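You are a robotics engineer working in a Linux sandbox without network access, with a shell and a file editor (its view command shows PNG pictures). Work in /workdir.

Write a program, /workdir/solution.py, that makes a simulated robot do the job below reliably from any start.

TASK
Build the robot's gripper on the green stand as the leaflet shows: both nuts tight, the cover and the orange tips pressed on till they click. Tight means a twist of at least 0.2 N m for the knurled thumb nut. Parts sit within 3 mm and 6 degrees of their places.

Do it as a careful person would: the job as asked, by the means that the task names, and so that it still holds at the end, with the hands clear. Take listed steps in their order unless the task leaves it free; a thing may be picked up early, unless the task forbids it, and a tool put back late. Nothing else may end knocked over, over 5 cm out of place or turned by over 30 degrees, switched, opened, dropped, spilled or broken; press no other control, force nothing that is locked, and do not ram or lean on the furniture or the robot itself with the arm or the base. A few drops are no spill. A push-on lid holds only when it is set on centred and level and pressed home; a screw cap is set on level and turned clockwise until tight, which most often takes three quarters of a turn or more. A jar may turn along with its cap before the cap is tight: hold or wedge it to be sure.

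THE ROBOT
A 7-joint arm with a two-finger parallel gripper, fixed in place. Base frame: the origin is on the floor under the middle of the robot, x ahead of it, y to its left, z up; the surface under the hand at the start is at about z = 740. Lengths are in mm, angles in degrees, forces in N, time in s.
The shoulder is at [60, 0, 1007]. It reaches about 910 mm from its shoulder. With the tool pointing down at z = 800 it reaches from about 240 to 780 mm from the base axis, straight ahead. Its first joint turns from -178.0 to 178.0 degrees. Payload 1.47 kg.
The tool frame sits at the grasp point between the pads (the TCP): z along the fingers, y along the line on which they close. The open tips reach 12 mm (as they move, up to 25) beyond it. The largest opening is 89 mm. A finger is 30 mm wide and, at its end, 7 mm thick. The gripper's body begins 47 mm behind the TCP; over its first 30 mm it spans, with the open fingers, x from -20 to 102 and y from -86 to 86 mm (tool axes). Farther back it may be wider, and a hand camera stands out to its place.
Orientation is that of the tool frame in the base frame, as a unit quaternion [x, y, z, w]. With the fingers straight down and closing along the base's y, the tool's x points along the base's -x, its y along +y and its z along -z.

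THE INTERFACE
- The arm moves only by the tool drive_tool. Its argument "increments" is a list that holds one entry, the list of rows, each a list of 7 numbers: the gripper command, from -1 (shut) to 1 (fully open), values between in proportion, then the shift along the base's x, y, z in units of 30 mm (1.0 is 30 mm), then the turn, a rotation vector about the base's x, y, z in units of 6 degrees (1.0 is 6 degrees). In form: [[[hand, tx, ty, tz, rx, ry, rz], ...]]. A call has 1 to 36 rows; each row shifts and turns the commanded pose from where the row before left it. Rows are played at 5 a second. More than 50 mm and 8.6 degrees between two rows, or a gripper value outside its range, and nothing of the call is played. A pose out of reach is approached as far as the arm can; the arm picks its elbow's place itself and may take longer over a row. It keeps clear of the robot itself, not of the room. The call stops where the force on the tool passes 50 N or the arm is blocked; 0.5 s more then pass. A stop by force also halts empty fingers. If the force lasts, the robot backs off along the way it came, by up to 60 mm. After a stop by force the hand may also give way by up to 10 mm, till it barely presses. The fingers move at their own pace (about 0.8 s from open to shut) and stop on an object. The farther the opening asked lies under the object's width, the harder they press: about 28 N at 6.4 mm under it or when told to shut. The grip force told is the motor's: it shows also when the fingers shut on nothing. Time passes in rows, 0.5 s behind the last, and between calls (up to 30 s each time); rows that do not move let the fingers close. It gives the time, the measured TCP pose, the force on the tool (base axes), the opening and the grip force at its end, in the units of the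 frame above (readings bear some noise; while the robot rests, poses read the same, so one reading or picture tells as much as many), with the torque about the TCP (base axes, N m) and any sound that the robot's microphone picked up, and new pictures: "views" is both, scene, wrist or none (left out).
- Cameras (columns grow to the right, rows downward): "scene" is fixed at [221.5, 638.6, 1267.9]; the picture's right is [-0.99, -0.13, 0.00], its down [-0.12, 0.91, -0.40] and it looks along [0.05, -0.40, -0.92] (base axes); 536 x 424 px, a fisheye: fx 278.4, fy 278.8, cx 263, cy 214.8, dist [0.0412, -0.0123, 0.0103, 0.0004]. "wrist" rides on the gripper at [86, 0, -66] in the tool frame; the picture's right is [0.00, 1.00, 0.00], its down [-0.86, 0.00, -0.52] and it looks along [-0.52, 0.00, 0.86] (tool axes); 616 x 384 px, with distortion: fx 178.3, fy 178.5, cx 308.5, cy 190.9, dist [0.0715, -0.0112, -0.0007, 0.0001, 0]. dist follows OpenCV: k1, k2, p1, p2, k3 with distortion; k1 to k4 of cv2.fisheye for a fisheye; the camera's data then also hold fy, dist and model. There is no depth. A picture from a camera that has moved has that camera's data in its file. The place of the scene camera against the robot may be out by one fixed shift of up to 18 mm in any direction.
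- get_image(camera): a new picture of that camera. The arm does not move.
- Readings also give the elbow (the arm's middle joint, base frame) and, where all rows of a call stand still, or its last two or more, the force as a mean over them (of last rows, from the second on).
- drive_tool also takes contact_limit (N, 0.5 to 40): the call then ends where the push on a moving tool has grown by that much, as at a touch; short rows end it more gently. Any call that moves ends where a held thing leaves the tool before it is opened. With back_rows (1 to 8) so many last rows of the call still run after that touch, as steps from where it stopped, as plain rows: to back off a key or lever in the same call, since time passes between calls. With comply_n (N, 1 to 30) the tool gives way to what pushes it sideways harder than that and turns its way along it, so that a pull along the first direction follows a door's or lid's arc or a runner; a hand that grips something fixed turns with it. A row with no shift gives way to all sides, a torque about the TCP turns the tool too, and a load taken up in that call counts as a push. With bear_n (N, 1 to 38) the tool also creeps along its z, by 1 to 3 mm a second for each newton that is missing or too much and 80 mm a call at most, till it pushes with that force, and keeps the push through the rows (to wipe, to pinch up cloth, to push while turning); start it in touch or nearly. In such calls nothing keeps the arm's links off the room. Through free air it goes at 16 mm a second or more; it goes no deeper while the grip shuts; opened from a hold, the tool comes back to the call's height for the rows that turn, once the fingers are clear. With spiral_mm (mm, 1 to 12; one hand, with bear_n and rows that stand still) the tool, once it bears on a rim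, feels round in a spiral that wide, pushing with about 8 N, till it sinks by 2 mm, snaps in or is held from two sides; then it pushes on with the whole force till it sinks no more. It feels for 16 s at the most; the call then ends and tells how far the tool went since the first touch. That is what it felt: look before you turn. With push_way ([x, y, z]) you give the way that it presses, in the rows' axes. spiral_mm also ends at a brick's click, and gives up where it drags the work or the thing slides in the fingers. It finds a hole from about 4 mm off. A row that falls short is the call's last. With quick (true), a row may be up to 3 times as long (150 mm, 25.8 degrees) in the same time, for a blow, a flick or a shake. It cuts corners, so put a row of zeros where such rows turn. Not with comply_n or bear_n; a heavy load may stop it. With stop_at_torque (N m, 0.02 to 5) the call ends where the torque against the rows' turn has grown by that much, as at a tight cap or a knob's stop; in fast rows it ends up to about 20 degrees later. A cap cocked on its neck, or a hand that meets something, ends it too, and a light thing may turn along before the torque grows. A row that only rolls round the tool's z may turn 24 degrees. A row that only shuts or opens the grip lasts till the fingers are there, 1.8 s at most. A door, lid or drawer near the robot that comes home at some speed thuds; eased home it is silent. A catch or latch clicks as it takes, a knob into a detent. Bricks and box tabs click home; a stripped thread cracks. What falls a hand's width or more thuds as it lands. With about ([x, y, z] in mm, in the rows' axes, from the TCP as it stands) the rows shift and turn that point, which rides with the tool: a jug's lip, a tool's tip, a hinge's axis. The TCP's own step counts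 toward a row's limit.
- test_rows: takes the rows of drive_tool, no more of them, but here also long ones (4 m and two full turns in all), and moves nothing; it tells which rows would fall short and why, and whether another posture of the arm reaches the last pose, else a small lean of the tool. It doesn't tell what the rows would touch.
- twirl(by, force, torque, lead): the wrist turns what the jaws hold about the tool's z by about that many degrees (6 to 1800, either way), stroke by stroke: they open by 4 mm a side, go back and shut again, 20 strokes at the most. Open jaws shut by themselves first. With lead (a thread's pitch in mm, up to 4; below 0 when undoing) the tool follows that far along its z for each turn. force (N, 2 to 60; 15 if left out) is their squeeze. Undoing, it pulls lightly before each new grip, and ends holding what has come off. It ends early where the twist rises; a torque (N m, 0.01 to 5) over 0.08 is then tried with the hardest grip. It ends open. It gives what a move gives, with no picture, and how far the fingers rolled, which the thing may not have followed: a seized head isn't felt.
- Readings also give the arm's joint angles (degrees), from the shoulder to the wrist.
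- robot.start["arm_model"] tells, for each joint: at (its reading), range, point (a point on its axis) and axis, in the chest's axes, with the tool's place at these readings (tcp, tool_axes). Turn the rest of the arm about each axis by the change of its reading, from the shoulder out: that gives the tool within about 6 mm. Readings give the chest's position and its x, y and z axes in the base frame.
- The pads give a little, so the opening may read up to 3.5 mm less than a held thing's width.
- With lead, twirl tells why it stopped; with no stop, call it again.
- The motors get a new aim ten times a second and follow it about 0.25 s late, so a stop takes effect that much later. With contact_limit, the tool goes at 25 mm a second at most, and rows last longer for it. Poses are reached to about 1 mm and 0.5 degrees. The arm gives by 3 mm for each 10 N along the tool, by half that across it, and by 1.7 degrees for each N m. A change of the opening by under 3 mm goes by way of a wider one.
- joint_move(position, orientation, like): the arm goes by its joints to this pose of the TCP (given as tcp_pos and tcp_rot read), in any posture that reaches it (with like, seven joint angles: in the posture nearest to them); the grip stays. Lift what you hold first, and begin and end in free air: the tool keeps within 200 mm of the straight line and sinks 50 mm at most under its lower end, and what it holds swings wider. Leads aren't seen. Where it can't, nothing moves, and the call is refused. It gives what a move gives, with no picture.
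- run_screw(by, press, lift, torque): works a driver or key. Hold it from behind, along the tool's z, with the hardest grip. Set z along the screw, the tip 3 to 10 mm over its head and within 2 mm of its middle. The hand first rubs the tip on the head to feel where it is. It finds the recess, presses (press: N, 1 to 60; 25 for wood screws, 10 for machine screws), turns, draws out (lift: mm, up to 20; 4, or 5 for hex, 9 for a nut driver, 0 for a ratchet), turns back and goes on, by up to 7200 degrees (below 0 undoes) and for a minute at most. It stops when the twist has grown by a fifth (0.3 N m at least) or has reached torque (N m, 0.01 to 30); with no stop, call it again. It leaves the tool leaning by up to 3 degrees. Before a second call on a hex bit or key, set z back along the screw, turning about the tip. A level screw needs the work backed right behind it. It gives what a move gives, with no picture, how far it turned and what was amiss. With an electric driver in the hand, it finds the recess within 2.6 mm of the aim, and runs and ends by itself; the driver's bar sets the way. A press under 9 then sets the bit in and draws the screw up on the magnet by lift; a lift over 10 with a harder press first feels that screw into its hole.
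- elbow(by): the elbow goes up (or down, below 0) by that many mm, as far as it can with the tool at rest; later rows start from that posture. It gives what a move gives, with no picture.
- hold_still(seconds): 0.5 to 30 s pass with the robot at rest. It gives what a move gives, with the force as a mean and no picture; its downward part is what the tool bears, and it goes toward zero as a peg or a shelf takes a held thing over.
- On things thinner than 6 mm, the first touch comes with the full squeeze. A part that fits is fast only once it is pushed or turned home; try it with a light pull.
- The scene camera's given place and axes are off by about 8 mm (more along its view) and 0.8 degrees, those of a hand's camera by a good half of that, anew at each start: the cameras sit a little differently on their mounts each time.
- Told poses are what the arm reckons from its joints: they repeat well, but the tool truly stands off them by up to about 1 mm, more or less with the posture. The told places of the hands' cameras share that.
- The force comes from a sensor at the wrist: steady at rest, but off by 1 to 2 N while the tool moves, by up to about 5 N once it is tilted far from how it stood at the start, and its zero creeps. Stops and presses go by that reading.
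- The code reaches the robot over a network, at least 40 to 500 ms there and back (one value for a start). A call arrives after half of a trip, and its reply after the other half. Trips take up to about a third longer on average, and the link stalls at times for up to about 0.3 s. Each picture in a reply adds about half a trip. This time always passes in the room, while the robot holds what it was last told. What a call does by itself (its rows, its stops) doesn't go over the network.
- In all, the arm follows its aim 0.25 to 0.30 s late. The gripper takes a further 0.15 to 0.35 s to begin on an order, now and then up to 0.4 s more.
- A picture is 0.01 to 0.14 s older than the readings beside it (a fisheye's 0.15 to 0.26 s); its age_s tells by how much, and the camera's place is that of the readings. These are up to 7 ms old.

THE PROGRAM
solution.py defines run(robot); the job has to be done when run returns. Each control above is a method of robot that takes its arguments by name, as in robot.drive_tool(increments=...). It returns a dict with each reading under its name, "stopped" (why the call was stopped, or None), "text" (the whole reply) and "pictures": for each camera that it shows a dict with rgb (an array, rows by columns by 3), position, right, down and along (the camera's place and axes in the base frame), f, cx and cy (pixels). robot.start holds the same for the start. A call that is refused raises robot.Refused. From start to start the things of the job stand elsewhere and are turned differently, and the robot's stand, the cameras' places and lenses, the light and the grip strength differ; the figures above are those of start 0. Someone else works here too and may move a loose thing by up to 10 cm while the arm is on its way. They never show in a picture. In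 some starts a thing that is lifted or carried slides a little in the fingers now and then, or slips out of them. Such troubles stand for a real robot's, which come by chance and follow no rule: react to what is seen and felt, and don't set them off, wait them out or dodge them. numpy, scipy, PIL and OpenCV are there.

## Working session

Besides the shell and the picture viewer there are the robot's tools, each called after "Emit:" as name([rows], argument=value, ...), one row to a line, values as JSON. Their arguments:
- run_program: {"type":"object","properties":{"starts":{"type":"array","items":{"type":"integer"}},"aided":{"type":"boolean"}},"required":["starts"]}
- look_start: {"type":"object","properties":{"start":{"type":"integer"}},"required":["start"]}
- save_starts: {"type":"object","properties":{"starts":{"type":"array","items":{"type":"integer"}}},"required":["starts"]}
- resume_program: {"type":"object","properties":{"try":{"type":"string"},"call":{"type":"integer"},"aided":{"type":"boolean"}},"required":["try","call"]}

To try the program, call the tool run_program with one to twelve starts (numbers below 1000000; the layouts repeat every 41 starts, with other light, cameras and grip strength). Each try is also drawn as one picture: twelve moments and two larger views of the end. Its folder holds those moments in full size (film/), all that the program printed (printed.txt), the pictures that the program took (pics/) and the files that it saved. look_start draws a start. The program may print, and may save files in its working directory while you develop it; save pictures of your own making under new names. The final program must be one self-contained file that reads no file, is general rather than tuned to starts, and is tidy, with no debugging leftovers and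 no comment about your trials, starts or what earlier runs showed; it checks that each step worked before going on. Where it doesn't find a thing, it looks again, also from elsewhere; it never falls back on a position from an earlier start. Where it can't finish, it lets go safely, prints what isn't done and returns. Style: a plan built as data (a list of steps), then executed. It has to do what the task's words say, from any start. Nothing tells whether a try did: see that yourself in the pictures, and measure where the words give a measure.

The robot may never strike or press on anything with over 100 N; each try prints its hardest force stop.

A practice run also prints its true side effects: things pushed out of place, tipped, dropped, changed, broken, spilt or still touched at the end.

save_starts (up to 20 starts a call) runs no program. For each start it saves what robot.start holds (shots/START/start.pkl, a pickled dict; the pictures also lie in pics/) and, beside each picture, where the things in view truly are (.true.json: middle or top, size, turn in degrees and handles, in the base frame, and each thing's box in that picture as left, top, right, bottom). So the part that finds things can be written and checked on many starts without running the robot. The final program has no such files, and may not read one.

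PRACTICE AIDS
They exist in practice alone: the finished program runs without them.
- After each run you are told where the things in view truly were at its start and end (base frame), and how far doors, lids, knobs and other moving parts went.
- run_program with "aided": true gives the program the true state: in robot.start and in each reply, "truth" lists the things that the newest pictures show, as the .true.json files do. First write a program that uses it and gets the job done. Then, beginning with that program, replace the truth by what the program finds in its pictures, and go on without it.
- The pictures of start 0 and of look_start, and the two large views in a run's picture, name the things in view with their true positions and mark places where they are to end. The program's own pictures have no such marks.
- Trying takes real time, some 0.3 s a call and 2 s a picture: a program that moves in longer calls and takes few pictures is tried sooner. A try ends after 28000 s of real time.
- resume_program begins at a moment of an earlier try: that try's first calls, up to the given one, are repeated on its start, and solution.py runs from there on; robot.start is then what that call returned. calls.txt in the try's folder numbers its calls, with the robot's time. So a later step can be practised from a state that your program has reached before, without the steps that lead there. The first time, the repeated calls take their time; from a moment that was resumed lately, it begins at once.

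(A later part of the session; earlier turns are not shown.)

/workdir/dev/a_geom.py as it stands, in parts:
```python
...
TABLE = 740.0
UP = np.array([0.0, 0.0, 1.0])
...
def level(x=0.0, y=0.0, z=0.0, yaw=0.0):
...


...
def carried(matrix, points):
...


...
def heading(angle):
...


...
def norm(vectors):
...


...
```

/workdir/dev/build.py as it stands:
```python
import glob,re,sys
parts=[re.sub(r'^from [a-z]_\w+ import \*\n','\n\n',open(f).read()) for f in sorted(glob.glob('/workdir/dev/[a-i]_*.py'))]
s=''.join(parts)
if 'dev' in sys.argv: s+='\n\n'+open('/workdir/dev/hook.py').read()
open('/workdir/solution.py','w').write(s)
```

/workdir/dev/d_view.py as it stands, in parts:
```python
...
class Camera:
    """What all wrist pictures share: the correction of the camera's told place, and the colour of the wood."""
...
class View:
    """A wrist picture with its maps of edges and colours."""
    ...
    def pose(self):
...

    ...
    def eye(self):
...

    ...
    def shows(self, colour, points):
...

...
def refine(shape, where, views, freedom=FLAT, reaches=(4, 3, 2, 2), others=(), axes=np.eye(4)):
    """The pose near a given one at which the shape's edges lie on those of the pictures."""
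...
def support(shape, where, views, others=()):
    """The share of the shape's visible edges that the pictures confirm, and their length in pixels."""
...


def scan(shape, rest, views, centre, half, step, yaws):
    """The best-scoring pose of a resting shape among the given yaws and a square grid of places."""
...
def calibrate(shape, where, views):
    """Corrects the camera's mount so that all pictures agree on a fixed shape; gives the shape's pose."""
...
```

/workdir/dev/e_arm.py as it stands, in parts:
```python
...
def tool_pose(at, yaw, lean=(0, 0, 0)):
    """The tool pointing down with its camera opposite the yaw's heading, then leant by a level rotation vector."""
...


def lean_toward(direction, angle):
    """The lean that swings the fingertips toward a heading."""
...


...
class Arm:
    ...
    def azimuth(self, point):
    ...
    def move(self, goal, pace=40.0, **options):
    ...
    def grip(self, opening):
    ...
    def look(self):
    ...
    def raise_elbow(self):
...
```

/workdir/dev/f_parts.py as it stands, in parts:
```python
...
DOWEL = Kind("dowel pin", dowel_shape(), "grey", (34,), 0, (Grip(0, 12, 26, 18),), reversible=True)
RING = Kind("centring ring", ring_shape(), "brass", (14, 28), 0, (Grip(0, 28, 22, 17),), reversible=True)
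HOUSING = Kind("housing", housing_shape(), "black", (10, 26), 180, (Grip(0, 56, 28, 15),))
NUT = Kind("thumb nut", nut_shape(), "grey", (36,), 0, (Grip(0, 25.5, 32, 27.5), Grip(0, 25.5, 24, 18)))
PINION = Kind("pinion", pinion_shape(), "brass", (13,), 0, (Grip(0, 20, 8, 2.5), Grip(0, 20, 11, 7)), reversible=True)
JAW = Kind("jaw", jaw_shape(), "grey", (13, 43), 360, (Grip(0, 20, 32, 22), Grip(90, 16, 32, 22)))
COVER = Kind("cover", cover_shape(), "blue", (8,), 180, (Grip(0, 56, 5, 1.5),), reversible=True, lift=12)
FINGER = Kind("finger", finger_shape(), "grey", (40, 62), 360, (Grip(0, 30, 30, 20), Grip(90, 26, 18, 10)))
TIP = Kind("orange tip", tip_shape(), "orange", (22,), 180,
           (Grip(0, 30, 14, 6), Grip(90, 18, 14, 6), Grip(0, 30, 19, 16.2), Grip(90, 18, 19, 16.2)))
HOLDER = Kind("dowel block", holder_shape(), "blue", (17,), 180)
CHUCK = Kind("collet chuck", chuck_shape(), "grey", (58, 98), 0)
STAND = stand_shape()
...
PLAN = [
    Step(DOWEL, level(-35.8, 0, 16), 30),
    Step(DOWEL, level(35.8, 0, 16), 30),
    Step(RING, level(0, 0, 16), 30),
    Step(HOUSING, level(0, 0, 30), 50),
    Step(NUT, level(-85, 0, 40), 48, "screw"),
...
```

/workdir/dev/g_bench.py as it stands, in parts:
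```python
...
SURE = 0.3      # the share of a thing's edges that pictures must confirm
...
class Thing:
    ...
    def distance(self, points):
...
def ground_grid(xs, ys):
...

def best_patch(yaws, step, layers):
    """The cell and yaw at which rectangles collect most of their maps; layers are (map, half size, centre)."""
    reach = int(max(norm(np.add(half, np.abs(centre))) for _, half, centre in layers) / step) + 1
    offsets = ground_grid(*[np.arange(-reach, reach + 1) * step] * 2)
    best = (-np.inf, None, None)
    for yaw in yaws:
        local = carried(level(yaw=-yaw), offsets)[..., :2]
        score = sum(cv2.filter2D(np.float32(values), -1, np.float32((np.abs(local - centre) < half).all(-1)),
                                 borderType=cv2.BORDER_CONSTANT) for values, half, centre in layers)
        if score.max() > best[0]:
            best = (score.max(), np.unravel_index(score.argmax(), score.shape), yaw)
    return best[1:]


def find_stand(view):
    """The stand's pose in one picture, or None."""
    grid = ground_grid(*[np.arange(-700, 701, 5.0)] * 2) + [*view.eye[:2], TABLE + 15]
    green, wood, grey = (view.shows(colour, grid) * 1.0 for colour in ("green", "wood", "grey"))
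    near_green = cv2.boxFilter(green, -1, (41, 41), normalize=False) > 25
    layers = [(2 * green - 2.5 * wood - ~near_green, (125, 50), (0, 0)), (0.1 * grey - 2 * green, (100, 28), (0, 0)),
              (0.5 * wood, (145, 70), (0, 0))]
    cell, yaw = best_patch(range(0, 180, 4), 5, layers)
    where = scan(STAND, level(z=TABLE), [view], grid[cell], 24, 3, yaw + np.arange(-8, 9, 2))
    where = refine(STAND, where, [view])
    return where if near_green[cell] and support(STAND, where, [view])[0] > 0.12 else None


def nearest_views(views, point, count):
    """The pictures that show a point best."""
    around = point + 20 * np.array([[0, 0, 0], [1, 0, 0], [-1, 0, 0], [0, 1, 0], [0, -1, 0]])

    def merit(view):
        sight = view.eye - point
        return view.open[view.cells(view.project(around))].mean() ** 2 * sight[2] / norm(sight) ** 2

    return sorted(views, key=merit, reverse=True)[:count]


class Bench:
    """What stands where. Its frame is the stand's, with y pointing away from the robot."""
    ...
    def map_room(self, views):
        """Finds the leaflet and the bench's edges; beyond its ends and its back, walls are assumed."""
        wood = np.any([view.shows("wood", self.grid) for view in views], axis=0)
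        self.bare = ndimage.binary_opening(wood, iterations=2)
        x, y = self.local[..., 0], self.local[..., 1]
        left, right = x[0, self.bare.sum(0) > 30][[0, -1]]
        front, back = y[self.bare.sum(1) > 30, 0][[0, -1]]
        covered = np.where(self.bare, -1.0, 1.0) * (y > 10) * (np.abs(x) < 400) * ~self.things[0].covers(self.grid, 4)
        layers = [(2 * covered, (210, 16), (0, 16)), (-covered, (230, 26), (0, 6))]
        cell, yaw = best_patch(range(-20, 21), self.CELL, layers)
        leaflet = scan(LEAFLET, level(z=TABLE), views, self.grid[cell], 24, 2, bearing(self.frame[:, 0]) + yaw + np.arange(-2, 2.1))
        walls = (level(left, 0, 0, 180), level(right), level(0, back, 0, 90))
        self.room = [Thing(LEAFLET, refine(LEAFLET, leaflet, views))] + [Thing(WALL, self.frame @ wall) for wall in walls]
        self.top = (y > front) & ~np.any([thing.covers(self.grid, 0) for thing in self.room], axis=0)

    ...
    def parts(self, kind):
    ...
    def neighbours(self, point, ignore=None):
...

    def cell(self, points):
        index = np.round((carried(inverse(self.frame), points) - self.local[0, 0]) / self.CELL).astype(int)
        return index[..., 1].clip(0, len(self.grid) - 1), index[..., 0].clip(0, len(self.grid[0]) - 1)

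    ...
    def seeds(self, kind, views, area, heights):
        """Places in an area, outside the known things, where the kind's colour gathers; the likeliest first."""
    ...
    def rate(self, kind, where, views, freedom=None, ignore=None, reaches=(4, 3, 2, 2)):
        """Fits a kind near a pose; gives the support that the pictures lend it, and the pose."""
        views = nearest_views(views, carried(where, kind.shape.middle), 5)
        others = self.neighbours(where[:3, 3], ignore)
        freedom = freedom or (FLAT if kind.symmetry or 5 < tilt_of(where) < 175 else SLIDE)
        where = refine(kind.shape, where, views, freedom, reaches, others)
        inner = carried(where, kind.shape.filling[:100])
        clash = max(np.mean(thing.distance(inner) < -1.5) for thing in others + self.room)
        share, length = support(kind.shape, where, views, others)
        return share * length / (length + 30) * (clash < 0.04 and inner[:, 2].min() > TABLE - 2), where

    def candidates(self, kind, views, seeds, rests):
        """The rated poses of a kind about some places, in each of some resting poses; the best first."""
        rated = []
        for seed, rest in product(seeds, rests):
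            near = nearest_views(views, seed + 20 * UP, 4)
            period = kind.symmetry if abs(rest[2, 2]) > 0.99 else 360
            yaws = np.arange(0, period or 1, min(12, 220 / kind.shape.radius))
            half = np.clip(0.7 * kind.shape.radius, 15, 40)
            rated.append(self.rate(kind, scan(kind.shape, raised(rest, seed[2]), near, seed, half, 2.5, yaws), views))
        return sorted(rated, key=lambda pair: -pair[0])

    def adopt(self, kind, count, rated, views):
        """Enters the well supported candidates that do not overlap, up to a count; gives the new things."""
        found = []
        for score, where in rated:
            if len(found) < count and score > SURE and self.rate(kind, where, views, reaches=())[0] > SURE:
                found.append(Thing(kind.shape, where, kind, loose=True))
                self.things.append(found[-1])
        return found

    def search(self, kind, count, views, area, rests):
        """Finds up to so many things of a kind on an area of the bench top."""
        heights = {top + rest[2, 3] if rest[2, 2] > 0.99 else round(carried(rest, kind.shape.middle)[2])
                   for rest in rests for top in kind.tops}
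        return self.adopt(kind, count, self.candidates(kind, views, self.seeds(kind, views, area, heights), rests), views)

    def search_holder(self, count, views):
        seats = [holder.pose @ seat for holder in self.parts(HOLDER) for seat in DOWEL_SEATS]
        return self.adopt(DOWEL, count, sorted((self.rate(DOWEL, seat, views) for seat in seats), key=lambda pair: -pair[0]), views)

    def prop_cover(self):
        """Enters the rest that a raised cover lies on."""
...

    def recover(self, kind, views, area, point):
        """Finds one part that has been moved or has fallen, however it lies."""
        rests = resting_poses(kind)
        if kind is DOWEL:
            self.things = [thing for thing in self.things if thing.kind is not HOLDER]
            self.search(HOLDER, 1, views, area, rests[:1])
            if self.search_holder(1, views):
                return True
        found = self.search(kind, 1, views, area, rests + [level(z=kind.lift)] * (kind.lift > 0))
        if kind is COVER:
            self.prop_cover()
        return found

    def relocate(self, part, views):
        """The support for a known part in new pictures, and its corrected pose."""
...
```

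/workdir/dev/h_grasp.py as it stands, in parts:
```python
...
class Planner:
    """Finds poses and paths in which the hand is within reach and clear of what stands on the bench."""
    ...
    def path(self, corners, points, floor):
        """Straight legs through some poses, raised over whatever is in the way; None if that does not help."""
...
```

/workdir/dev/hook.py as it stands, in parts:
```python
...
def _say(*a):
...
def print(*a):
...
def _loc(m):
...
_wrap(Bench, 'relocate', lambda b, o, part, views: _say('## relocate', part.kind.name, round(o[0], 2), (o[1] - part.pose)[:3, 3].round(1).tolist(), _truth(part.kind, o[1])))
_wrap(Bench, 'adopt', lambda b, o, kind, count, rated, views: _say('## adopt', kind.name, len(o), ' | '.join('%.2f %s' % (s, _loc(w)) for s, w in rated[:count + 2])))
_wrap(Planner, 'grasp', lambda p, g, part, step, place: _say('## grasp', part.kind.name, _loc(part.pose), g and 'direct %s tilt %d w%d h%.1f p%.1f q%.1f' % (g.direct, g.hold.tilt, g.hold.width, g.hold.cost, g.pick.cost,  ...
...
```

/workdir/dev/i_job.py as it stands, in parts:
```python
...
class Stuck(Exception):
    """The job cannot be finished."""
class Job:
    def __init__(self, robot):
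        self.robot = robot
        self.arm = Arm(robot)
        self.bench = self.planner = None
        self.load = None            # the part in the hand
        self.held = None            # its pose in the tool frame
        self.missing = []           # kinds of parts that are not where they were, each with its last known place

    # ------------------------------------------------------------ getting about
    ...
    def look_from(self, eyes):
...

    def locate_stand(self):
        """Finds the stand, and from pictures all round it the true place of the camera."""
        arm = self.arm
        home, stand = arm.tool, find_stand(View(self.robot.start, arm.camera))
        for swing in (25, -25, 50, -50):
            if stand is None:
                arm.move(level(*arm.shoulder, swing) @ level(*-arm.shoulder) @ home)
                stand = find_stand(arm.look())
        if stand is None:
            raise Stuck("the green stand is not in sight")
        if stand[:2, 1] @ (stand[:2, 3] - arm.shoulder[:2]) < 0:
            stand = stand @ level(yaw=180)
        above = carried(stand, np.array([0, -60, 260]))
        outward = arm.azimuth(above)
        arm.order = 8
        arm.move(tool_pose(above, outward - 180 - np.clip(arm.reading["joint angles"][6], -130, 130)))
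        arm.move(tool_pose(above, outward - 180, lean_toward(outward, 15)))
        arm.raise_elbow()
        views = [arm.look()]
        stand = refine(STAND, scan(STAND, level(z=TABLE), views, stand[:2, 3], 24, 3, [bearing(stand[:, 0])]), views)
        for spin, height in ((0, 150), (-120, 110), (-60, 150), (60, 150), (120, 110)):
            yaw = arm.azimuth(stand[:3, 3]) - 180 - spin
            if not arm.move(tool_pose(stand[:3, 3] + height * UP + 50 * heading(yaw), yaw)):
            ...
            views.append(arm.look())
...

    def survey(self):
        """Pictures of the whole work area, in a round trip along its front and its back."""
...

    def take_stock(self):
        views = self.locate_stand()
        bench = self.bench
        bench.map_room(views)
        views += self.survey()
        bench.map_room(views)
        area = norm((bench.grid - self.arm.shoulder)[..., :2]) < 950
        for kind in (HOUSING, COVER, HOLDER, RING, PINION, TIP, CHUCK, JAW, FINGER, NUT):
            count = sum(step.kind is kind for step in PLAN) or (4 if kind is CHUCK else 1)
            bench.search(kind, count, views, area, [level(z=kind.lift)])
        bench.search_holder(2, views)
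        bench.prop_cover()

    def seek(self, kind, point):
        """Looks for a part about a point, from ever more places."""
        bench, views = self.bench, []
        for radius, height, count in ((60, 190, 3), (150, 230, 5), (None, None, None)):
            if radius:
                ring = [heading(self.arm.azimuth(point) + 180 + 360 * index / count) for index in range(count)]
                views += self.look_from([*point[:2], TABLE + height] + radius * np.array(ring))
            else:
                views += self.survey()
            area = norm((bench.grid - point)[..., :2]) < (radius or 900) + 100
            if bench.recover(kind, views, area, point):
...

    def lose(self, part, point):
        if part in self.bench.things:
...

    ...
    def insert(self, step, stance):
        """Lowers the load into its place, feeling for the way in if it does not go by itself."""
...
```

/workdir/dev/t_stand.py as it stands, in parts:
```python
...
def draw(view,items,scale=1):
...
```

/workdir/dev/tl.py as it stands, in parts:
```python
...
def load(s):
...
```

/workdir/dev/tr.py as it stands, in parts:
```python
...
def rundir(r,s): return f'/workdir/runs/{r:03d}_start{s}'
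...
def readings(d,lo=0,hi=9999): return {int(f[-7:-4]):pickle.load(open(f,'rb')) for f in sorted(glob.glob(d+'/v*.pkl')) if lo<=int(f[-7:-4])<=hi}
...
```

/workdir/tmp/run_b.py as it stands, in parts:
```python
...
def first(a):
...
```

```bash
cd /workdir/dev; python - <<'EOF'
s=open('g_bench.py').read()
s=s.replace('''    """The stand's pose in one picture, or None."""''','''    """The length in pixels of the stand's edges that one picture confirms, and the stand's pose."""''')
s=s.replace('''    return where if near_green[cell] and support(STAND, where, [view])[0] > 0.12 else None
''','''    return near_green[cell] * np.prod(support(STAND, where, [view])), where
''')
s=s.replace('''        inner = carried(where, kind.shape.filling[:100])
        clash = max(np.mean(thing.distance(inner) < -1.5) for thing in others + self.room)
        share, length = support(kind.shape, where, views, others)
        return share * length / (length + 30) * (clash < 0.04 and inner[:, 2].min() > TABLE - 2), where
''','''        share, length = support(kind.shape, where, views, others)
        return share * length / (length + 30), where

    def has_room(self, kind, where):
        inner = carried(where, kind.shape.filling[:100])
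        others = [thing for thing in self.neighbours(where[:3, 3]) if (kind, thing.kind) != (DOWEL, HOLDER)]
        return all(np.mean(thing.distance(inner) < -1.5) < 0.04 for thing in others + self.room)
''')
s=s.replace('''    def adopt(self, kind, count, rated, views):
        """Enters the well supported candidates that do not overlap, up to a count; gives the new things."""
        found = []
        for score, where in rated:
            if len(found) < count and score > SURE and self.rate(kind, where, views, reaches=())[0] > SURE:
''','''    def adopt(self, kind, count, rated, least):
        """Enters the well supported candidates that do not overlap, up to a count; gives the new things."""
        found = []
        for score, where in sorted(rated, key=lambda pair: -pair[0]):
            if len(found) < count and score > least and self.has_room(kind, where):
''')
s=s.replace("        return sorted(rated, key=lambda pair: -pair[0])\n","        return rated\n").replace("in each of some resting poses; the best first.","in each of some resting poses.")
s=s.replace("def search(self, kind, count, views, area, rests):","def search(self, kind, count, views, area, rests, least=SURE):")
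s=s.replace("        return self.adopt(kind, count, self.candidates(kind, views, self.seeds(kind, views, area, heights), rests), views)\n","        seeds = self.seeds(kind, views, area, heights)\n        return self.adopt(kind, count, self.candidates(kind, views, seeds, rests), least)\n")
s=s.replace("        return self.adopt(DOWEL, count, sorted((self.rate(DOWEL, seat, views) for seat in seats), key=lambda pair: -pair[0]), views)\n","        return self.adopt(DOWEL, count, [self.rate(DOWEL, seat, views) for seat in seats], SURE)\n")
s=s.replace('''    def recover(self, kind, views, area, point):''','''    def recover(self, kind, views, area, least):''')
s=s.replace('''            self.things = [thing for thing in self.things if thing.kind is not HOLDER]
            self.search(HOLDER, 1, views, area, rests[:1])
''','''            self.things = [thing for thing in self.things
                           if thing.kind is not HOLDER or not area[self.cell(thing.middle)]
                           or self.relocate(thing, views)[0] > SURE]
            if not self.parts(HOLDER):
                self.search(HOLDER, 1, views, area, rests[:1])
''')
s=s.replace("rests + [level(z=kind.lift)] * (kind.lift > 0))","rests + [level(z=kind.lift)] * (kind.lift > 0), least)")
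open('g_bench.py','w').write(s)

s=open('i_job.py').read()
i=s.index('    def locate_stand(self):'); j=s.index('    def survey(self):')
s=s[:i]+'''    def sight_stand(self):
        """The stand's rough pose, seen past the open or the shut fingers, or else from further round."""
        arm = self.arm
        home, sightings = arm.tool, [find_stand(View(self.robot.start, arm.camera))]
        arm.grip(8)
        for swing in (0, 25, -25, 50, -50):
            arm.move(level(*arm.shoulder, swing) @ level(*-arm.shoulder) @ home)
            sightings.append(find_stand(arm.look()))
            length, stand = max(sightings, key=lambda pair: pair[0])
            if length > 60:
                return stand
        raise Stuck("the green stand is not in sight")

    def overlook(self, stand):
        """Goes above the stand; gives its pose with y pointing away from the robot, and the picture."""
        arm = self.arm
        for back in (60, 90, 120):
            outward = arm.azimuth(stand[:3, 3])
            above = stand[:3, 3] - back * heading(outward) + 280 * UP
            arm.move(tool_pose(above, outward - 180 - np.clip(arm.reading["joint angles"][6], -130, 130)))
            arm.move(tool_pose(above, outward - 180, lean_toward(outward, 15)))
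            arm.raise_elbow()
            view = arm.look()
            length, seen = find_stand(view)
            if length > 200:
                return seen @ level(yaw=180 * (seen[:3, 1] @ heading(outward) < 0)), view
        raise Stuck("the green stand cannot be made out")

    def locate_stand(self):
        """Finds the stand, and from pictures all round it the true place of the camera."""
        arm = self.arm
        stand, overview = self.overlook(self.sight_stand())
        views = [overview]
        for spin, height in ((0, 150), (-120, 110), (-60, 150), (60, 150), (120, 110)):
            yaw = arm.azimuth(stand[:3, 3]) - 180 - spin
            if not arm.move(tool_pose(stand[:3, 3] + height * UP + 50 * heading(yaw), yaw)):
                raise Stuck("the hand met something above the stand")
            views.append(arm.look())
        self.lay_out(stand, views)
        return views

    def lay_out(self, stand, views):
        """Sets up the model of the bench from all pictures so far."""
        stand = calibrate(STAND, stand, views)
        if support(STAND, stand, views)[0] < SURE:
            raise Stuck("the pictures do not agree on the stand's place")
        self.bench = Bench(stand)
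        self.bench.map_room(views)
        self.planner = Planner(self.arm, self.bench)

'''+s[j:]
i=s.index('    def take_stock(self):'); j=s.index('    def lose(self')
s=s[:i]+'''    def take_stock(self):
        views = self.locate_stand() + self.survey()
        self.lay_out(self.bench.frame, views)
        bench = self.bench
        for kind in (HOUSING, COVER, HOLDER, RING, PINION, TIP, CHUCK, JAW, FINGER, NUT):
            count = sum(step.kind is kind for step in PLAN) or (4 if kind is CHUCK else 1)
            area = bench.around(bench.frame[:3, 3], 700 if kind is CHUCK else 520)
            bench.search(kind, count, views, area, [level(z=kind.lift)])
        bench.search_holder(2, views)
        bench.prop_cover()

    def seek(self, kind, point):
        """Looks for a part about a point, from ever more places."""
        bench, views = self.bench, []
        for radius, height, count in ((60, 190, 3), (150, 230, 5)):
            ring = [heading(self.arm.azimuth(point) + 180 + 360 * index / count) for index in range(count)]
            views += self.look_from([*point[:2], TABLE + height] + radius * np.array(ring))
            if bench.recover(kind, views, bench.around(point, radius + 100), 1.4 * SURE):
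                return
        if not bench.recover(kind, views + self.survey(), bench.around(bench.frame[:3, 3], 600), SURE):
            raise Stuck(f"the {kind.name} is not to be found")

'''+s[j:]
s=s.replace("        self.held = None            # its pose in the tool frame\n","        self.held = None            # its pose in the tool frame\n        self.width = 0              # its width between the pads\n")
open('i_job.py','w').write(s)
s=open('g_bench.py').read()
s=s.replace('''    def cell(self, points):''','''    def around(self, point, radius):
        return norm((self.grid - point)[..., :2]) < radius

    def cell(self, points):''')
open('g_bench.py','w').write(s)
s=open('hook.py').read()
s=s.replace("lambda b, o, kind, count, rated, views: _say('## adopt', kind.name, len(o), ' | '.join('%.2f %s' % (s, _loc(w)) for s, w in rated[:count + 2])))","lambda b, o, kind, count, rated, least: _say('## adopt', kind.name, len(o), ' | '.join('%.2f %s' % (s, _loc(w)) for s, w in sorted(rated, key=lambda p: -p[0])[:count + 2])))")
open('hook.py','w').write(s)
EOF
python - <<'EOF'
import sys; sys.path.insert(0,'/workdir/dev')
import os; os.chdir('/workdir/dev')
from tr import *
ST=pickle.load(open('../tmp/stands.pkl','rb'))
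for s in range(40):
    st=pickle.load(open(f'../shots/{s}/start.pkl','rb')); cam=Camera(st['pictures']['wrist']); l,w=find_stand(View(st,cam)); print(s,round(l),round(norm((w-ST[s])[:2,3])),end='; ')
EOF
python build.py dev
```

```text
0 321 214; 1 475 0; 2 138 0; 3 498 0; 4 825 0; 5 817 0; 6 1063 0; 7 716 0; 8 54 80; 9 1055 0; 10 755 0; 11 944 0; 12 919 0; 13 707 0; 14 953 0; 15 415 0; 16 890 0; 17 850 0; 18 243 0; 19 351 0; 20 322 117; 21 1183 0; 22 610 0; 23 388 0; 24 577 0; 25 906 0; 26 315 0; 27 281 0; 28 304 0; 29 799 0; 30 806 0; 31 742 0; 32 573 0; 33 255 0; 34 57 70; 35 405 0; 36 543 0; 37 643 0; 38 1017 0; 39 236 0; 
```

```bash
cd /workdir/dev; python - <<'EOF'
from tr import *
ST=pickle.load(open('../tmp/stands.pkl','rb')); ims=[]
for s in (0,20,8,2):
    st=pickle.load(open(f'../shots/{s}/start.pkl','rb')); cam=Camera(st['pictures']['wrist']); v=View(st,cam); l,w=find_stand(v)
    im=draw(v,[(STAND,w)]); im[v.colours['green']&v.open]=(0,255,0); ims.append(im); print(np.round(support(STAND,w,[v]),2),np.round(support(STAND,ST[s],[v]),2))
cv2.imwrite('../tmp/a.png',np.vstack([np.hstack(ims[:2]),np.hstack(ims[2:4])]))
EOF
```

```text
[2.900e-01 1.091e+03] [6.40000e-01 1.20335e+03]
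[5.5000e-01 5.8303e+02] [  0.82 321.47]
[  0.5  108.76] [  0.62 164.52]
[  0.72 192.77] [  0.72 192.77]
```

View /workdir/tmp/a.png

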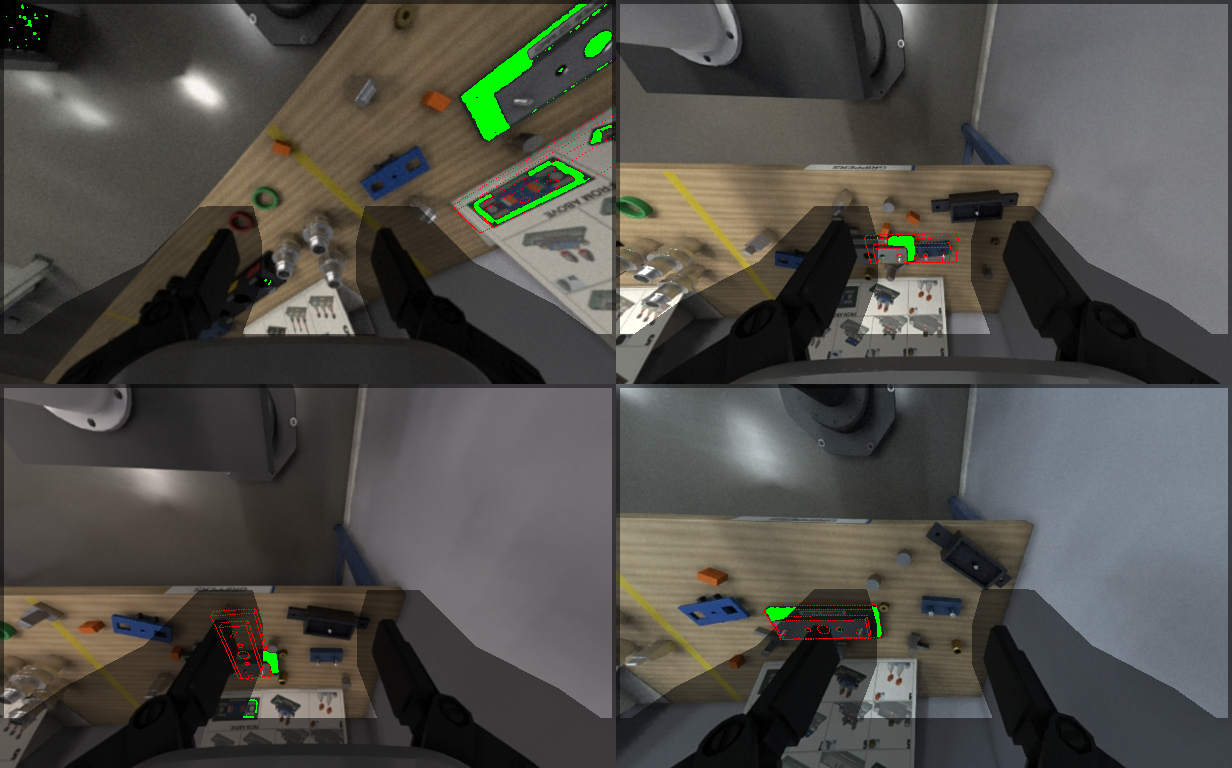

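```bash
cd /workdir/dev; python - <<'EOF'
s=open('g_bench.py').read()
i=s.index('def best_patch('); j=s.index('def nearest_views(')
s=s[:i]+'''def best_patches(yaws, step, layers):
    """The cells and yaws at which rectangles collect most of their maps; layers are (map, half size, centre)."""
    reach = int(max(norm(np.add(half, np.abs(centre))) for _, half, centre in layers) / step) + 1
    offsets = ground_grid(*[np.arange(-reach, reach + 1) * step] * 2)
    scores = []
    for yaw in yaws:
        local = carried(level(yaw=-yaw), offsets)[..., :2]
        scores.append(sum(cv2.filter2D(np.float32(values), -1, np.float32((np.abs(local - centre) < half).all(-1)),
                                       borderType=cv2.BORDER_CONSTANT) for values, half, centre in layers))
    best, turn = np.max(scores, axis=0), np.argmax(scores, axis=0)
    peaks = sorted(zip(*np.nonzero(best == ndimage.maximum_filter(best, 11))), key=lambda cell: -best[cell])
    return [(cell, yaws[turn[cell]]) for cell in peaks[:4]]


def find_stand(view):
    """How clearly one picture shows the stand, and the stand's pose."""
    grid = ground_grid(*[np.arange(-700, 701, 5.0)] * 2) + [*view.eye[:2], TABLE + 15]
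    green, wood, grey = (view.shows(colour, grid) * 1.0 for colour in ("green", "wood", "grey"))
    near_green = cv2.boxFilter(green, -1, (51, 51), normalize=False) > 25
    layers = [(2 * green - 2.5 * wood - ~near_green, (125, 50), (0, 0)), (0.1 * grey - 2 * green, (100, 28), (0, 0)),
              (0.5 * wood, (145, 70), (0, 0))]
    sightings = []
    for cell, yaw in best_patches(range(0, 180, 4), 5, layers):
        where = refine(STAND, scan(STAND, level(z=TABLE), [view], grid[cell], 24, 3, yaw + np.arange(-8, 9, 2)), [view])
        share, length = support(STAND, where, [view])
        sightings.append((near_green[cell] * share * length / (length + 150), where))
    return max(sightings, key=lambda pair: pair[0])


'''+s[j:]
s=s.replace("cell, yaw = best_patch(range(-20, 21), self.CELL, layers)","cell, yaw = best_patches(range(-20, 21), self.CELL, layers)[0]")
open('g_bench.py','w').write(s)
s=open('i_job.py').read()
s=s.replace("""            length, stand = max(sightings, key=lambda pair: pair[0])
            if length > 60:""","""            score, stand = max(sightings, key=lambda pair: pair[0])
            if score > SURE:""").replace("""            length, seen = find_stand(view)
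            if length > 200:""","""            score, seen = find_stand(view)
            if score > SURE:""")
open('i_job.py','w').write(s)
EOF
python - <<'EOF'
import sys; sys.path.insert(0,'/workdir/dev')
import os; os.chdir('/workdir/dev')
from tr import *
ST=pickle.load(open('../tmp/stands.pkl','rb')); t=time.time()
for s in range(40):
    st=pickle.load(open(f'../shots/{s}/start.pkl','rb')); cam=Camera(st['pictures']['wrist']); l,w=find_stand(View(st,cam)); print(s,round(l,2),round(norm((w-ST[s])[:2,3])),end='; ')
print(time.time()-t)
for s in (1,14,27,34):
    st=pickle.load(open(f'../shots/{s}/start.pkl','rb')); cam=Camera(st['pictures']['wrist']); l,w=find_stand(View(readings(rundir(16,s),0,4)[4],cam)); print(s,round(l,2),round(norm((w-ST[s])[:2,3])),end='; ')
EOF
python build.py dev
```

```text
0 0.57 0; 1 0.49 0; 2 0.4 0; 3 0.68 0; 4 0.69 0; 5 0.62 0; 6 0.6 0; 7 0.53 0; 8 0.22 231; 9 0.6 0; 10 0.69 0; 11 0.63 0; 12 0.66 0; 13 0.66 0; 14 0.57 0; 15 0.61 0; 16 0.63 0; 17 0.7 0; 18 0.52 0; 19 0.57 0; 20 0.56 0; 21 0.65 0; 22 0.66 0; 23 0.62 0; 24 0.63 0; 25 0.62 0; 26 0.51 0; 27 0.53 0; 28 0.6 0; 29 0.62 0; 30 0.68 0; 31 0.56 0; 32 0.64 0; 33 0.54 0; 34 0.48 0; 35 0.58 0; 36 0.53 0; 37 0.53 0; 38 0.67 0; 39 0.4 0; 24.885138988494873
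1 0.49 15; 14 0.52 4; 27 0.56 9; 34 0.48 3; 
```

Emit:
run_program(starts=[1,14,27,34], aided=true)

```text
start 1: the program ran to its end; ended at 1042 s after 505 calls; force stops 0; side effects: none; picture: runs/017_start1/film.png
truly, at the start (base frame, mm): brass centring ring middle [1.0, 561.0, 754.0], turned -55.0 degrees; steel dowel pin middle [118.0, 669.0, 762.0], turned 63.0 degrees; steel dowel pin middle [161.0, 647.0, 762.0], turned 63.0 degrees; black gripper housing middle [166.0, 480.0, 764.0], turned -127.0 degrees; brass pinion middle [391.0, 460.0, 747.0], turned 164.0 degrees; toothed steel jaw middle [255.0, 637.0, 762.0], turned 32.0 degrees; aluminium gripper finger middle [519.0, 372.0, 771.0], turned -97.0 degrees; toothed steel jaw middle [397.0, 186.0, 762.0], turned -143.0 degrees; aluminium gripper finger middle [435.0, 94.0, 771.0], turned 95.0 degrees; blue gripper cover middle [510.0, 210.0, 756.0], turned -48.0 degrees; knurled thumb nut middle [245.0, 746.0, 758.0], turned -18.0 degrees; orange grip tip middle [358.0, 538.0, 751.0], turned 85.0 degrees; knurled thumb nut middle [84.0, 623.0, 758.0], turned 115.0 degrees; orange grip tip middle [440.0, 422.0, 751.0], turned -169.0 degrees; gripper leaflet middle [505.0, 602.0, 873.0], turned -45.0 degrees; dowel block middle [140.0, 658.0, 748.0], turned -27.0 degrees
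truly, at the end (base frame, mm): black gripper housing middle [332.0, 430.0, 793.0], turned -45.0 degrees; aluminium gripper finger middle [305.0, 458.0, 852.0], turned -45.0 degrees; aluminium gripper finger middle [357.0, 406.0, 852.0], turned 135.0 degrees; blue gripper cover middle [332.0, 430.0, 814.0], turned 135.0 degrees; knurled thumb nut middle [393.0, 370.0, 798.0], turned 38.0 degrees; orange grip tip middle [353.0, 410.0, 880.0], turned -45.0 degrees; knurled thumb nut middle [272.0, 490.0, 798.0], turned 168.0 degrees; orange grip tip middle [309.0, 453.0, 880.0], turned -45.0 degrees; cover rest middle [510.0, 210.0, 746.0], turned -48.0 degrees; gripper leaflet middle [505.0, 602.0, 873.0], turned -45.0 degrees; dowel block middle [140.0, 658.0, 748.0], turned -27.0 degrees
Setback: the orange tip is not where it was.
The gripper is built.

start 14: the program ran to its end; ended at 1016 s after 462 calls; force stops 0; side effects: none; picture: runs/017_start14/film.png
truly, at the start (base frame, mm): brass centring ring middle [265.0, 334.0, 754.0], turned -11.0 degrees; black gripper housing middle [216.0, 497.0, 764.0], turned -138.0 degrees; brass pinion middle [339.0, 400.0, 747.0], turned 112.0 degrees; toothed steel jaw middle [239.0, 417.0, 762.0], turned 46.0 degrees; aluminium gripper finger middle [422.0, 309.0, 771.0], turned 38.0 degrees; toothed steel jaw middle [448.0, 508.0, 762.0], turned 41.0 degrees; aluminium gripper finger middle [434.0, 155.0, 771.0], turned 52.0 degrees; blue gripper cover middle [544.0, 224.0, 756.0], turned -52.0 degrees; knurled thumb nut middle [325.0, 706.0, 758.0], turned -146.0 degrees; orange grip tip middle [739.0, 235.0, 751.0], turned 36.0 degrees; knurled thumb nut middle [504.0, 411.0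, 758.0], turned -66.0 degrees; orange grip tip middle [382.0, 238.0, 751.0], turned -172.0 degrees; cover rest middle [544.0, 224.0, 746.0], turned -52.0 degrees; bare collet chuck middle [700.0, 91.0, 789.0], turned -52.0 degrees; gripper leaflet middle [575.0, 602.0, 873.0], turned -45.0 degrees; green marker ring middle [643.0, -23.0, 747.0], turned 45.0 degrees
truly, at the end (base frame, mm): black gripper housing middle [404.0, 430.0, 793.0], turned -45.0 degrees; toothed steel jaw middle [417.0, 417.0, 818.0], turned 135.0 degrees; aluminium gripper finger middle [383.0, 295.0, 750.0], turned -143.0 degrees; toothed steel jaw middle [392.0, 443.0, 818.0], turned -45.0 degrees; aluminium gripper finger middle [434.0, 155.0, 771.0], turned 52.0 degrees; blue gripper cover middle [404.0, 430.0, 814.0], turned 135.0 degrees; knurled thumb nut middle [463.0, 370.0, 798.0], turned 124.0 degrees; orange grip tip middle [739.0, 235.0, 751.0], turned 36.0 degrees; knurled thumb nut middle [343.0, 490.0, 798.0], turned 21.0 degrees; orange grip tip middle [382.0, 238.0, 751.0], turned -172.0 degrees; cover rest middle [544.0, 224.0, 746.0], turned -52.0 degrees; dowel block middle [95.0, 540.0, 748.0], turned -56.0 degrees; gripper leaflet middle [575.0, 602.0, 873.0], turned -45.0 degrees
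Setback: the dowel pin did not go in.
Setback: the dowel pin is not where it was.
Setback: the pinion is not where it was.
Setback: the finger slipped out of the fingers.
Stopped: the hand cannot get at the finger. Not done: finger, finger, orange tip, orange tip.

start 27: the program ran to its end; ended at 1049 s after 465 calls; force stops 0; side effects: none; picture: runs/017_start27/film.png
truly, at the start (base frame, mm): brass centring ring middle [335.0, 343.0, 754.0], turned 138.0 degrees; steel dowel pin middle [222.0, 722.0, 762.0], turned 58.0 degrees; steel dowel pin middle [263.0, 697.0, 762.0], turned 58.0 degrees; black gripper housing middle [114.0, 637.0, 764.0], turned -42.0 degrees; brass pinion middle [288.0, 513.0, 747.0], turned -68.0 degrees; toothed steel jaw middle [532.0, 207.0, 762.0], turned 90.0 degrees; aluminium gripper finger middle [697.0, 448.0, 771.0], turned -158.0 degrees; toothed steel jaw middle [203.0, 511.0, 762.0], turned 32.0 degrees; aluminium gripper finger middle [704.0, 326.0, 771.0], turned 107.0 degrees; blue gripper cover middle [567.0, 352.0, 756.0], turned -49.0 degrees; knurled thumb nut middle [142.0, 713.0, 758.0], turned -72.0 degrees; orange grip tip middle [431.0, 356.0, 751.0], turned 77.0 degrees; knurled thumb nut middle [381.0, 489.0, 758.0], turned 32.0 degrees; orange grip tip middle [399.0, 437.0, 751.0], turned -121.0 degrees
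truly, at the end (base frame, mm): black gripper housing middle [439.0, 536.0, 793.0], turned -45.0 degrees; aluminium gripper finger middle [414.0, 562.0, 852.0], turned -45.0 degrees; aluminium gripper finger middle [464.0, 511.0, 852.0], turned 135.0 degrees; blue gripper cover middle [439.0, 536.0, 814.0], turned 135.0 degrees; knurled thumb nut middle [499.0, 476.0, 798.0], turned -3.0 degrees; orange grip tip middle [460.0, 515.0, 880.0], turned 135.0 degrees; knurled thumb nut middle [378.0, 596.0, 798.0], turned 101.0 degrees; orange grip tip middle [418.0, 557.0, 880.0], turned -45.0 degrees; gripper leaflet middle [524.0, 682.0, 873.0], turned -35.0 degrees; cover rest middle [567.0, 352.0, 746.0], turned -49.0 degrees; dowel block middle [243.0, 709.0, 748.0], turned -31.0 degrees
The gripper is built.

start 34: the program ran to its end; ended at 895 s after 360 calls; force stops 0; side effects: none; picture: runs/017_start34/film.png
truly, at the start (base frame, mm): brass centring ring middle [638.0, 440.0, 754.0], turned -176.0 degrees; steel dowel pin middle [433.0, 361.0, 762.0], turned 1.0 degrees; steel dowel pin middle [434.0, 313.0, 762.0], turned 1.0 degrees; black gripper housing middle [345.0, 315.0, 764.0], turned -81.0 degrees; brass pinion middle [539.0, -135.0, 747.0], turned 78.0 degrees; toothed steel jaw middle [305.0, -36.0, 762.0], turned 27.0 degrees; aluminium gripper finger middle [412.0, 16.0, 771.0], turned -18.0 degrees; toothed steel jaw middle [334.0, -265.0, 762.0], turned -118.0 degrees; aluminium gripper finger middle [576.0, -200.0, 771.0], turned 149.0 degrees; blue gripper cover middle [442.0, -176.0, 756.0], turned -122.0 degrees; knurled thumb nut middle [592.0, 343.0, 758.0], turned -11.0 degrees; orange grip tip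 middle [376.0, -60.0, 751.0], turned -78.0 degrees; knurled thumb nut middle [505.0, 357.0, 758.0], turned -141.0 degrees; orange grip tip middle [517.0, -73.0, 751.0], turned -87.0 degrees; dowel block middle [433.0, 337.0, 748.0], turned -89.0 degrees
truly, at the end (base frame, mm): black gripper housing middle [490.0, 69.0, 793.0], turned -90.0 degrees; toothed steel jaw middle [490.0, 86.0, 818.0], turned -90.0 degrees; aluminium gripper finger middle [412.0, 16.0, 771.0], turned -18.0 degrees; toothed steel jaw middle [489.0, 52.0, 818.0], turned 90.0 degrees; aluminium gripper finger middle [576.0, -200.0, 771.0], turned 149.0 degrees; blue gripper cover middle [489.0, 70.0, 815.0], turned -90.0 degrees; knurled thumb nut middle [489.0, -16.0, 798.0], turned -101.0 degrees; orange grip tip middle [376.0, -60.0, 751.0], turned -78.0 degrees; knurled thumb nut middle [489.0, 154.0, 798.0], turned -103.0 degrees; orange grip tip middle [517.0, -73.0, 751.0], turned -87.0 degrees; cover rest middle [442.0, -176.0, 746.0], turned -122.0 degrees; dowel block middle [433.0, 337.0, 748.0], turned -89.0 degrees; gripper leaflet middle [733.0, 69.0, 873.0], turned -90.0 degrees
Setback: the jaw slipped out of the fingers.
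Setback: the cover slipped out of the fingers.
Stopped: the cover is not to be found. Not done: cover, finger, finger, orange tip, orange tip.
```

```bash
cd /workdir; grep "##" runs/017_start1/log.txt | grep -v "## thing\|## gap" | cut -c1-200 | sed 's/np.float64//g' | tail -n +12
```

```text
## grasp dowel pin [-274.8, 32.4, 5.0] y-162.3 t0.0 direct True tilt 0 w12 h0.0 p0.0 q0.0
## relocate dowel pin 0.31 [-0.2, -0.8, 0.0] TRUTH d[0.6, 0.2, 0.0] yaw-0.0 tilt0
## relocate dowel pin 0.41 [1.1, 0.7, 0.0] TRUTH d[0.3, -1.1, 0.0] yaw-0.0 tilt0
## hand dowel pin TRUTH d[0.1, -0.6, 0.5] yaw0.0 tilt0 tool x [-0.3, 1.0, -0.0]
##   in hand [ 0.7  36.99] [ 0.78 38.2 ] [ 1.3  0.  -1.2] [ 0.  -0.3  0. ]
##   inspect dowel pin 0.28 [0.9 1.1] 0
## placed dowel pin TRUTH d[0.9, -0.8, 0.0] yaw0.0 tilt0
## grasp dowel pin [-320.8, 17.7, 5.0] y-162.3 t0.0 direct True tilt 0 w12 h0.0 p0.0 q0.0
## relocate dowel pin 0.42 [0.4, -1.1, 0.0] TRUTH d[-0.1, -0.2, 0.0] yaw-0.0 tilt0
## relocate dowel pin 0.44 [0.9, 0.9, 0.0] TRUTH d[-0.1, -1.4, 0.0] yaw-0.0 tilt0
## hand dowel pin TRUTH d[0.1, -1.4, 0.2] yaw0.0 tilt1 tool x [-0.3, 1.0, 0.0]
##   in hand [ 0.53 45.25] [ 0.67 38.85] [ 1.4  0.  -2. ] [ 0.  -0.7 -0. ]
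##   inspect dowel pin 0.31 [0.4 0.7] 0
## placed dowel pin TRUTH d[1.5, -0.8, 0.0] yaw0.0 tilt0
## grasp centring ring [-326.3, -141.3, 0.0] y45.0 t0.0 direct True tilt 0 w28 h0.0 p0.1 q0.2
## relocate centring ring 0.58 [-0.2, 0.2, 0.0] TRUTH d[0.4, -0.8, 0.0] yaw0.0 tilt0
## relocate centring ring 0.51 [-0.2, 0.0, 0.0] TRUTH d[0.6, -0.7, 0.0] yaw0.0 tilt0
## hand centring ring TRUTH d[0.4, -0.2, -0.5] yaw0.0 tilt0 tool x [-0.9, 0.5, 0.0]
##   in hand [1.9000e-01 1.9166e+02] [  0.68 184.36] [-2.8 -0.   4.5] [0. 5. 0.]
##   inspect centring ring 0.36 [ 1.7 -0. ] 0
## placed centring ring TRUTH d[0.5, -0.8, 0.0] yaw0.0 tilt0
## grasp housing [-153.2, -82.4, 0.0] y98.0 t0.0 direct True tilt 0 w56 h0.0 p0.1 q0.3
## relocate housing 0.46 [0.6, -0.7, 0.0] TRUTH d[0.0, -0.3, 1.0] yaw-0.8 tilt0
## relocate housing 0.33 [-0.3, -0.5, 0.0] TRUTH d[-0.1, 0.3, 1.0] yaw-0.9 tilt0
## hand housing TRUTH d[-0.3, -0.3, 0.5] yaw0.3 tilt0 tool x [-1.0, 0.0, -0.0]
##   in hand [3.00000e-01 1.67288e+03] [5.00000e-01 1.76984e+03] [-0.1  0.   1.4] [-0.  -0.2  0. ]
##   inspect housing 0.52 [ 0.3 -0. ] 0
## placed housing TRUTH d[0.5, -0.8, 1.0] yaw-0.0 tilt0
## grasp thumb nut [-312.5, -39.1, 0.0] y45.0 t0.0 direct True tilt 0 w25 h0.0 p0.1 q0.2
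## relocate thumb nut 0.57 [0.5, -0.3, 0.0] TRUTH d[0.5, -0.6, 0.0] yaw0.0 tilt0
## relocate thumb nut 0.57 [-0.3, -0.2, 0.0] TRUTH d[0.5, -0.3, 0.0] yaw0.0 tilt0
## hand thumb nut TRUTH d[0.4, -0.5, 0.2] yaw-0.0 tilt0 tool x [-1.0, 0.3, -0.0]
##   in hand [  0.47 173.94] [  0.63 169.76] [-1.6 -0.   0.1] [-0.  -3.1 -0. ]
##   inspect thumb nut 0.58 [0.9 0.2] 0
## placed thumb nut TRUTH d[0.6, -0.8, 0.0] yaw0.0 tilt0
## grasp thumb nut [-285.6, 161.6, 0.0] y45.0 t0.0 direct False tilt 18 w25 h1.0 p1.4 q0.9
## relocate thumb nut 0.49 [0.3, -0.0, 0.0] TRUTH d[0.9, -0.6, 0.0] yaw0.0 tilt0
## relocate thumb nut 0.52 [0.3, -0.3, 0.0] TRUTH d[0.4, -0.6, 0.0] yaw0.0 tilt0
## hand thumb nut TRUTH d[-0.1, -0.1, 0.0] yaw-0.0 tilt0 tool x [-0.7, 0.7, 0.3]
##   in hand [  0.72 151.59] [  0.83 151.59] [-0.8  0.  -0.2] [-0.  -1.8 -0. ]
## grasp thumb nut [-240.0, -160.0, 0.0] y-45.0 t0.0 direct True tilt 0 w25 h0.0 p0.0 q0.3
## relocate thumb nut 0.56 [-0.2, -0.1, 0.0] TRUTH d[0.1, -0.3, 0.0] yaw0.0 tilt0
## relocate thumb nut 0.51 [0.1, 0.0, 0.0] TRUTH d[0.1, -0.4, 0.0] yaw0.0 tilt0
## hand thumb nut TRUTH d[0.1, -0.8, 0.3] yaw-0.0 tilt0 tool x [-1.0, 0.3, -0.0]
##   in hand [  0.55 174.61] [  0.75 169.69] [-0.7  0.  -0.4] [ 0.  -3.2  0. ]
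##   inspect thumb nut 0.7 [0.8 0. ] 0
## placed thumb nut TRUTH d[1.1, -0.1, 0.0] yaw0.0 tilt0
## grasp pinion [19.5, 62.2, 0.0] y45.0 t0.0 direct True tilt 0 w20 h1.0 p4.2 q5.4
## relocate pinion 0.42 [0.7, 0.4, 0.0] TRUTH d[1.3, -0.8, 0.5] yaw0.0 tilt0
## relocate pinion 0.32 [-0.6, 0.3, 0.0] TRUTH d[2.0, -0.6, 0.5] yaw0.0 tilt0
## hand pinion TRUTH d[0.1, -0.3, 0.2] yaw-0.0 tilt0 tool x [0.0, 1.0, -0.0]
##   in hand [  0.42 122.41] [  0.59 119.28] [ 1.9 -0.  -1.5] [-0.  -2.2 -0. ]
##   inspect pinion 0.37 [-1.7 -0.6] 0
## placed pinion TRUTH d[-0.2, -0.1, 0.5] yaw0.0 tilt0
## grasp jaw [-206.3, 73.5, 0.0] y76.9 t0.0 direct True tilt 0 w20 h0.0 p0.2 q0.5
## relocate jaw 0.57 [0.6, -0.8, 0.0] TRUTH d[0.9, -0.7, 0.3] yaw-0.5 tilt0
## relocate jaw 0.52 [0.0, -0.2, 0.0] TRUTH d[0.9, -0.6, 0.3] yaw-0.9 tilt0
## hand jaw TRUTH d[-0.6, -0.6, -0.2] yaw-0.2 tilt1 tool x [1.0, 0.0, -0.0]
##   in hand [4.0000e-01 4.8234e+02] [4.4000e-01 4.7845e+02] [-0.8 -0.   0.3] [ 0.  0. -0.]
##   inspect jaw 0.5 [-0.7 -0.4] 0
## placed jaw TRUTH d[-0.2, -0.1, 0.3] yaw-0.0 tilt0
## grasp jaw [220.8, -107.8, -0.0] y-97.9 t0.0 direct True tilt 0 w20 h0.0 p0.0 q0.4
## relocate jaw 0.52 [0.2, -0.3, 0.0] TRUTH d[0.3, -0.6, 0.3] yaw-0.5 tilt0
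## relocate jaw 0.61 [0.2, 0.1, 0.0] TRUTH d[0.2, -0.8, 0.3] yaw-0.5 tilt0
## hand jaw TRUTH d[-0.9, -0.5, -0.2] yaw0.3 tilt1 tool x [1.0, -0.0, 0.0]
##   in hand [  0.56 301.57] [  0.72 303.72] [ 1.2  0.  -2.3] [ 0.  -1.5 -0. ]
##   inspect jaw 0.48 [ 0.2 -0.1] 0
## placed jaw TRUTH d[-0.9, 0.6, 0.3] yaw-0.0 tilt0
## grasp cover [280.7, -29.3, 12.0] y176.4 t0.0 direct True tilt 0 w56 h0.0 p0.3 q0.3
## relocate cover 0.48 [-0.4, -0.3, 0.0] TRUTH d[1.3, -0.8, 0.0] yaw0.3 tilt0
## relocate cover 0.49 [-0.6, -0.4, 0.0] TRUTH d[1.5, -0.1, 0.0] yaw0.3 tilt0
## hand cover TRUTH d[-1.5, -0.7, -0.2] yaw0.2 tilt0 tool x [-1.0, 0.0, 0.0]
##   in hand [3.1000e-01 8.4049e+02] [7.2000e-01 8.4787e+02] [ 0.5 -0.   1.5] [-0.  -0.7  0. ]
##   inspect cover 0.68 [0.2 0.1] 1
## placed cover TRUTH d[0.5, -0.8, 0.0] yaw-0.0 tilt0
## grasp finger [173.2, 91.2, -0.0] y-52.1 t0.0 direct True tilt 0 w30 h1.0 p0.2 q0.3
## relocate finger 0.55 [-0.1, -1.6, 0.0] TRUTH d[-0.5, 0.4, 0.0] yaw-1.9 tilt0
## relocate finger 0.49 [0.0, -0.4, 0.0] TRUTH d[-0.8, 0.6, 0.0] yaw-1.3 tilt0
## hand finger TRUTH d[-1.3, -0.4, 0.4] yaw-0.2 tilt1 tool x [-1.0, -0.0, 0.0]
##   in hand [  0.46 452.2 ] [  0.51 462.3 ] [ 2.  -0.  -0.4] [-0.   1.2  0. ]
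##   inspect finger 0.55 [-1.2 -0.4] 1
## placed finger TRUTH d[-1.7, -0.8, -0.5] yaw-0.0 tilt0
## grasp finger [310.9, -165.1, 0.0] y138.8 t0.0 direct True tilt 0 w30 h0.0 p0.3 q0.3
## relocate finger 0.61 [0.0, -0.9, 0.0] TRUTH d[-0.7, 0.2, 0.0] yaw-1.9 tilt0
## relocate finger 0.46 [-0.1, -0.0, 0.0] TRUTH d[-0.6, 0.2, 0.0] yaw-0.8 tilt0
## hand finger TRUTH d[-0.2, -0.0, 0.1] yaw0.1 tilt1 tool x [-1.0, 0.0, 0.0]
##   in hand [3.100e-01 3.838e+02] [  0.64 379.53] [-0.4  0.   0.9] [-0.  -0.6  0. ]
##   inspect finger 0.45 [ 0.2 -0.1] 1
## placed finger TRUTH d[-0.8, -0.1, -0.5] yaw-0.0 tilt0
## grasp orange tip [81.6, 70.4, 0.0] y56.3 t0.0 direct True tilt 0 w30 h3.0 p0.1 q0.3
## relocate orange tip 0.61 [0.2, -0.9, 0.0] TRUTH d[0.2, 0.0, 0.0] yaw-2.3 tilt0
## relocate orange tip 0.6 [-0.4, -0.4, 0.0] TRUTH d[0.2, 0.6, 0.0] yaw-1.0 tilt0
## hand orange tip TRUTH d[-0.5, -0.7, 0.3] yaw-0.5 tilt0 tool x [-1.0, 0.0, -0.0]
##   in hand [  0.41 150.28] [  0.69 146.2 ] [-2.6  0.   2.4] [0.  0.6 0. ]
##   inspect orange tip 0.49 [-1.4 -0.5] 2
## placed orange tip TRUTH d[-2.0, -0.8, -0.4] yaw-0.0 tilt0
## grasp orange tip [-58.7, 94.8, 0.0] y129.2 t0.0 direct True tilt 0 w18 h4.5 p0.3 q0.0
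## relocate orange tip 0.02 [1.7, -0.4, 0.0] TRUTH d[-95.0, 2.5, 0.0] yaw-15.9 tilt0
## Setback: the orange tip is not where it was.
## adopt orange tip 0 
## adopt orange tip 1 0.66 [-153.5, 98.5, 0.0] y113.0 t0.0 | 0.50 [-153.5, 98.5, 22.0] y-67.1 t0.0 | 0.45 [-149.7, 90.2, 9.0] y-67.1 t90.0
## grasp orange tip [-153.5, 98.5, 0.0] y113.0 t0.0 direct True tilt 0 w18 h4.5 p0.4 q0.0
## relocate orange tip 0.65 [0.7, -0.5, 0.0] TRUTH d[0.4, -0.4, 0.0] yaw0.2 tilt0
## relocate orange tip 0.62 [-0.2, 0.1, 0.0] TRUTH d[0.7, -0.3, 0.0] yaw0.8 tilt0
## hand orange tip TRUTH d[-0.2, -1.2, 0.9] yaw-0.0 tilt0 tool x [-0.0, 1.0, -0.0]
##   in hand [  0.19 109.54] [  0.66 104.31] [-5.  -0.   4.7] [0.  0.9 0. ]
##   inspect orange tip 0.52 [ 1.3 -0.3] 3
## placed orange tip TRUTH d[-0.5, -0.1, -0.4] yaw-0.0 tilt0
## The gripper is built.
```

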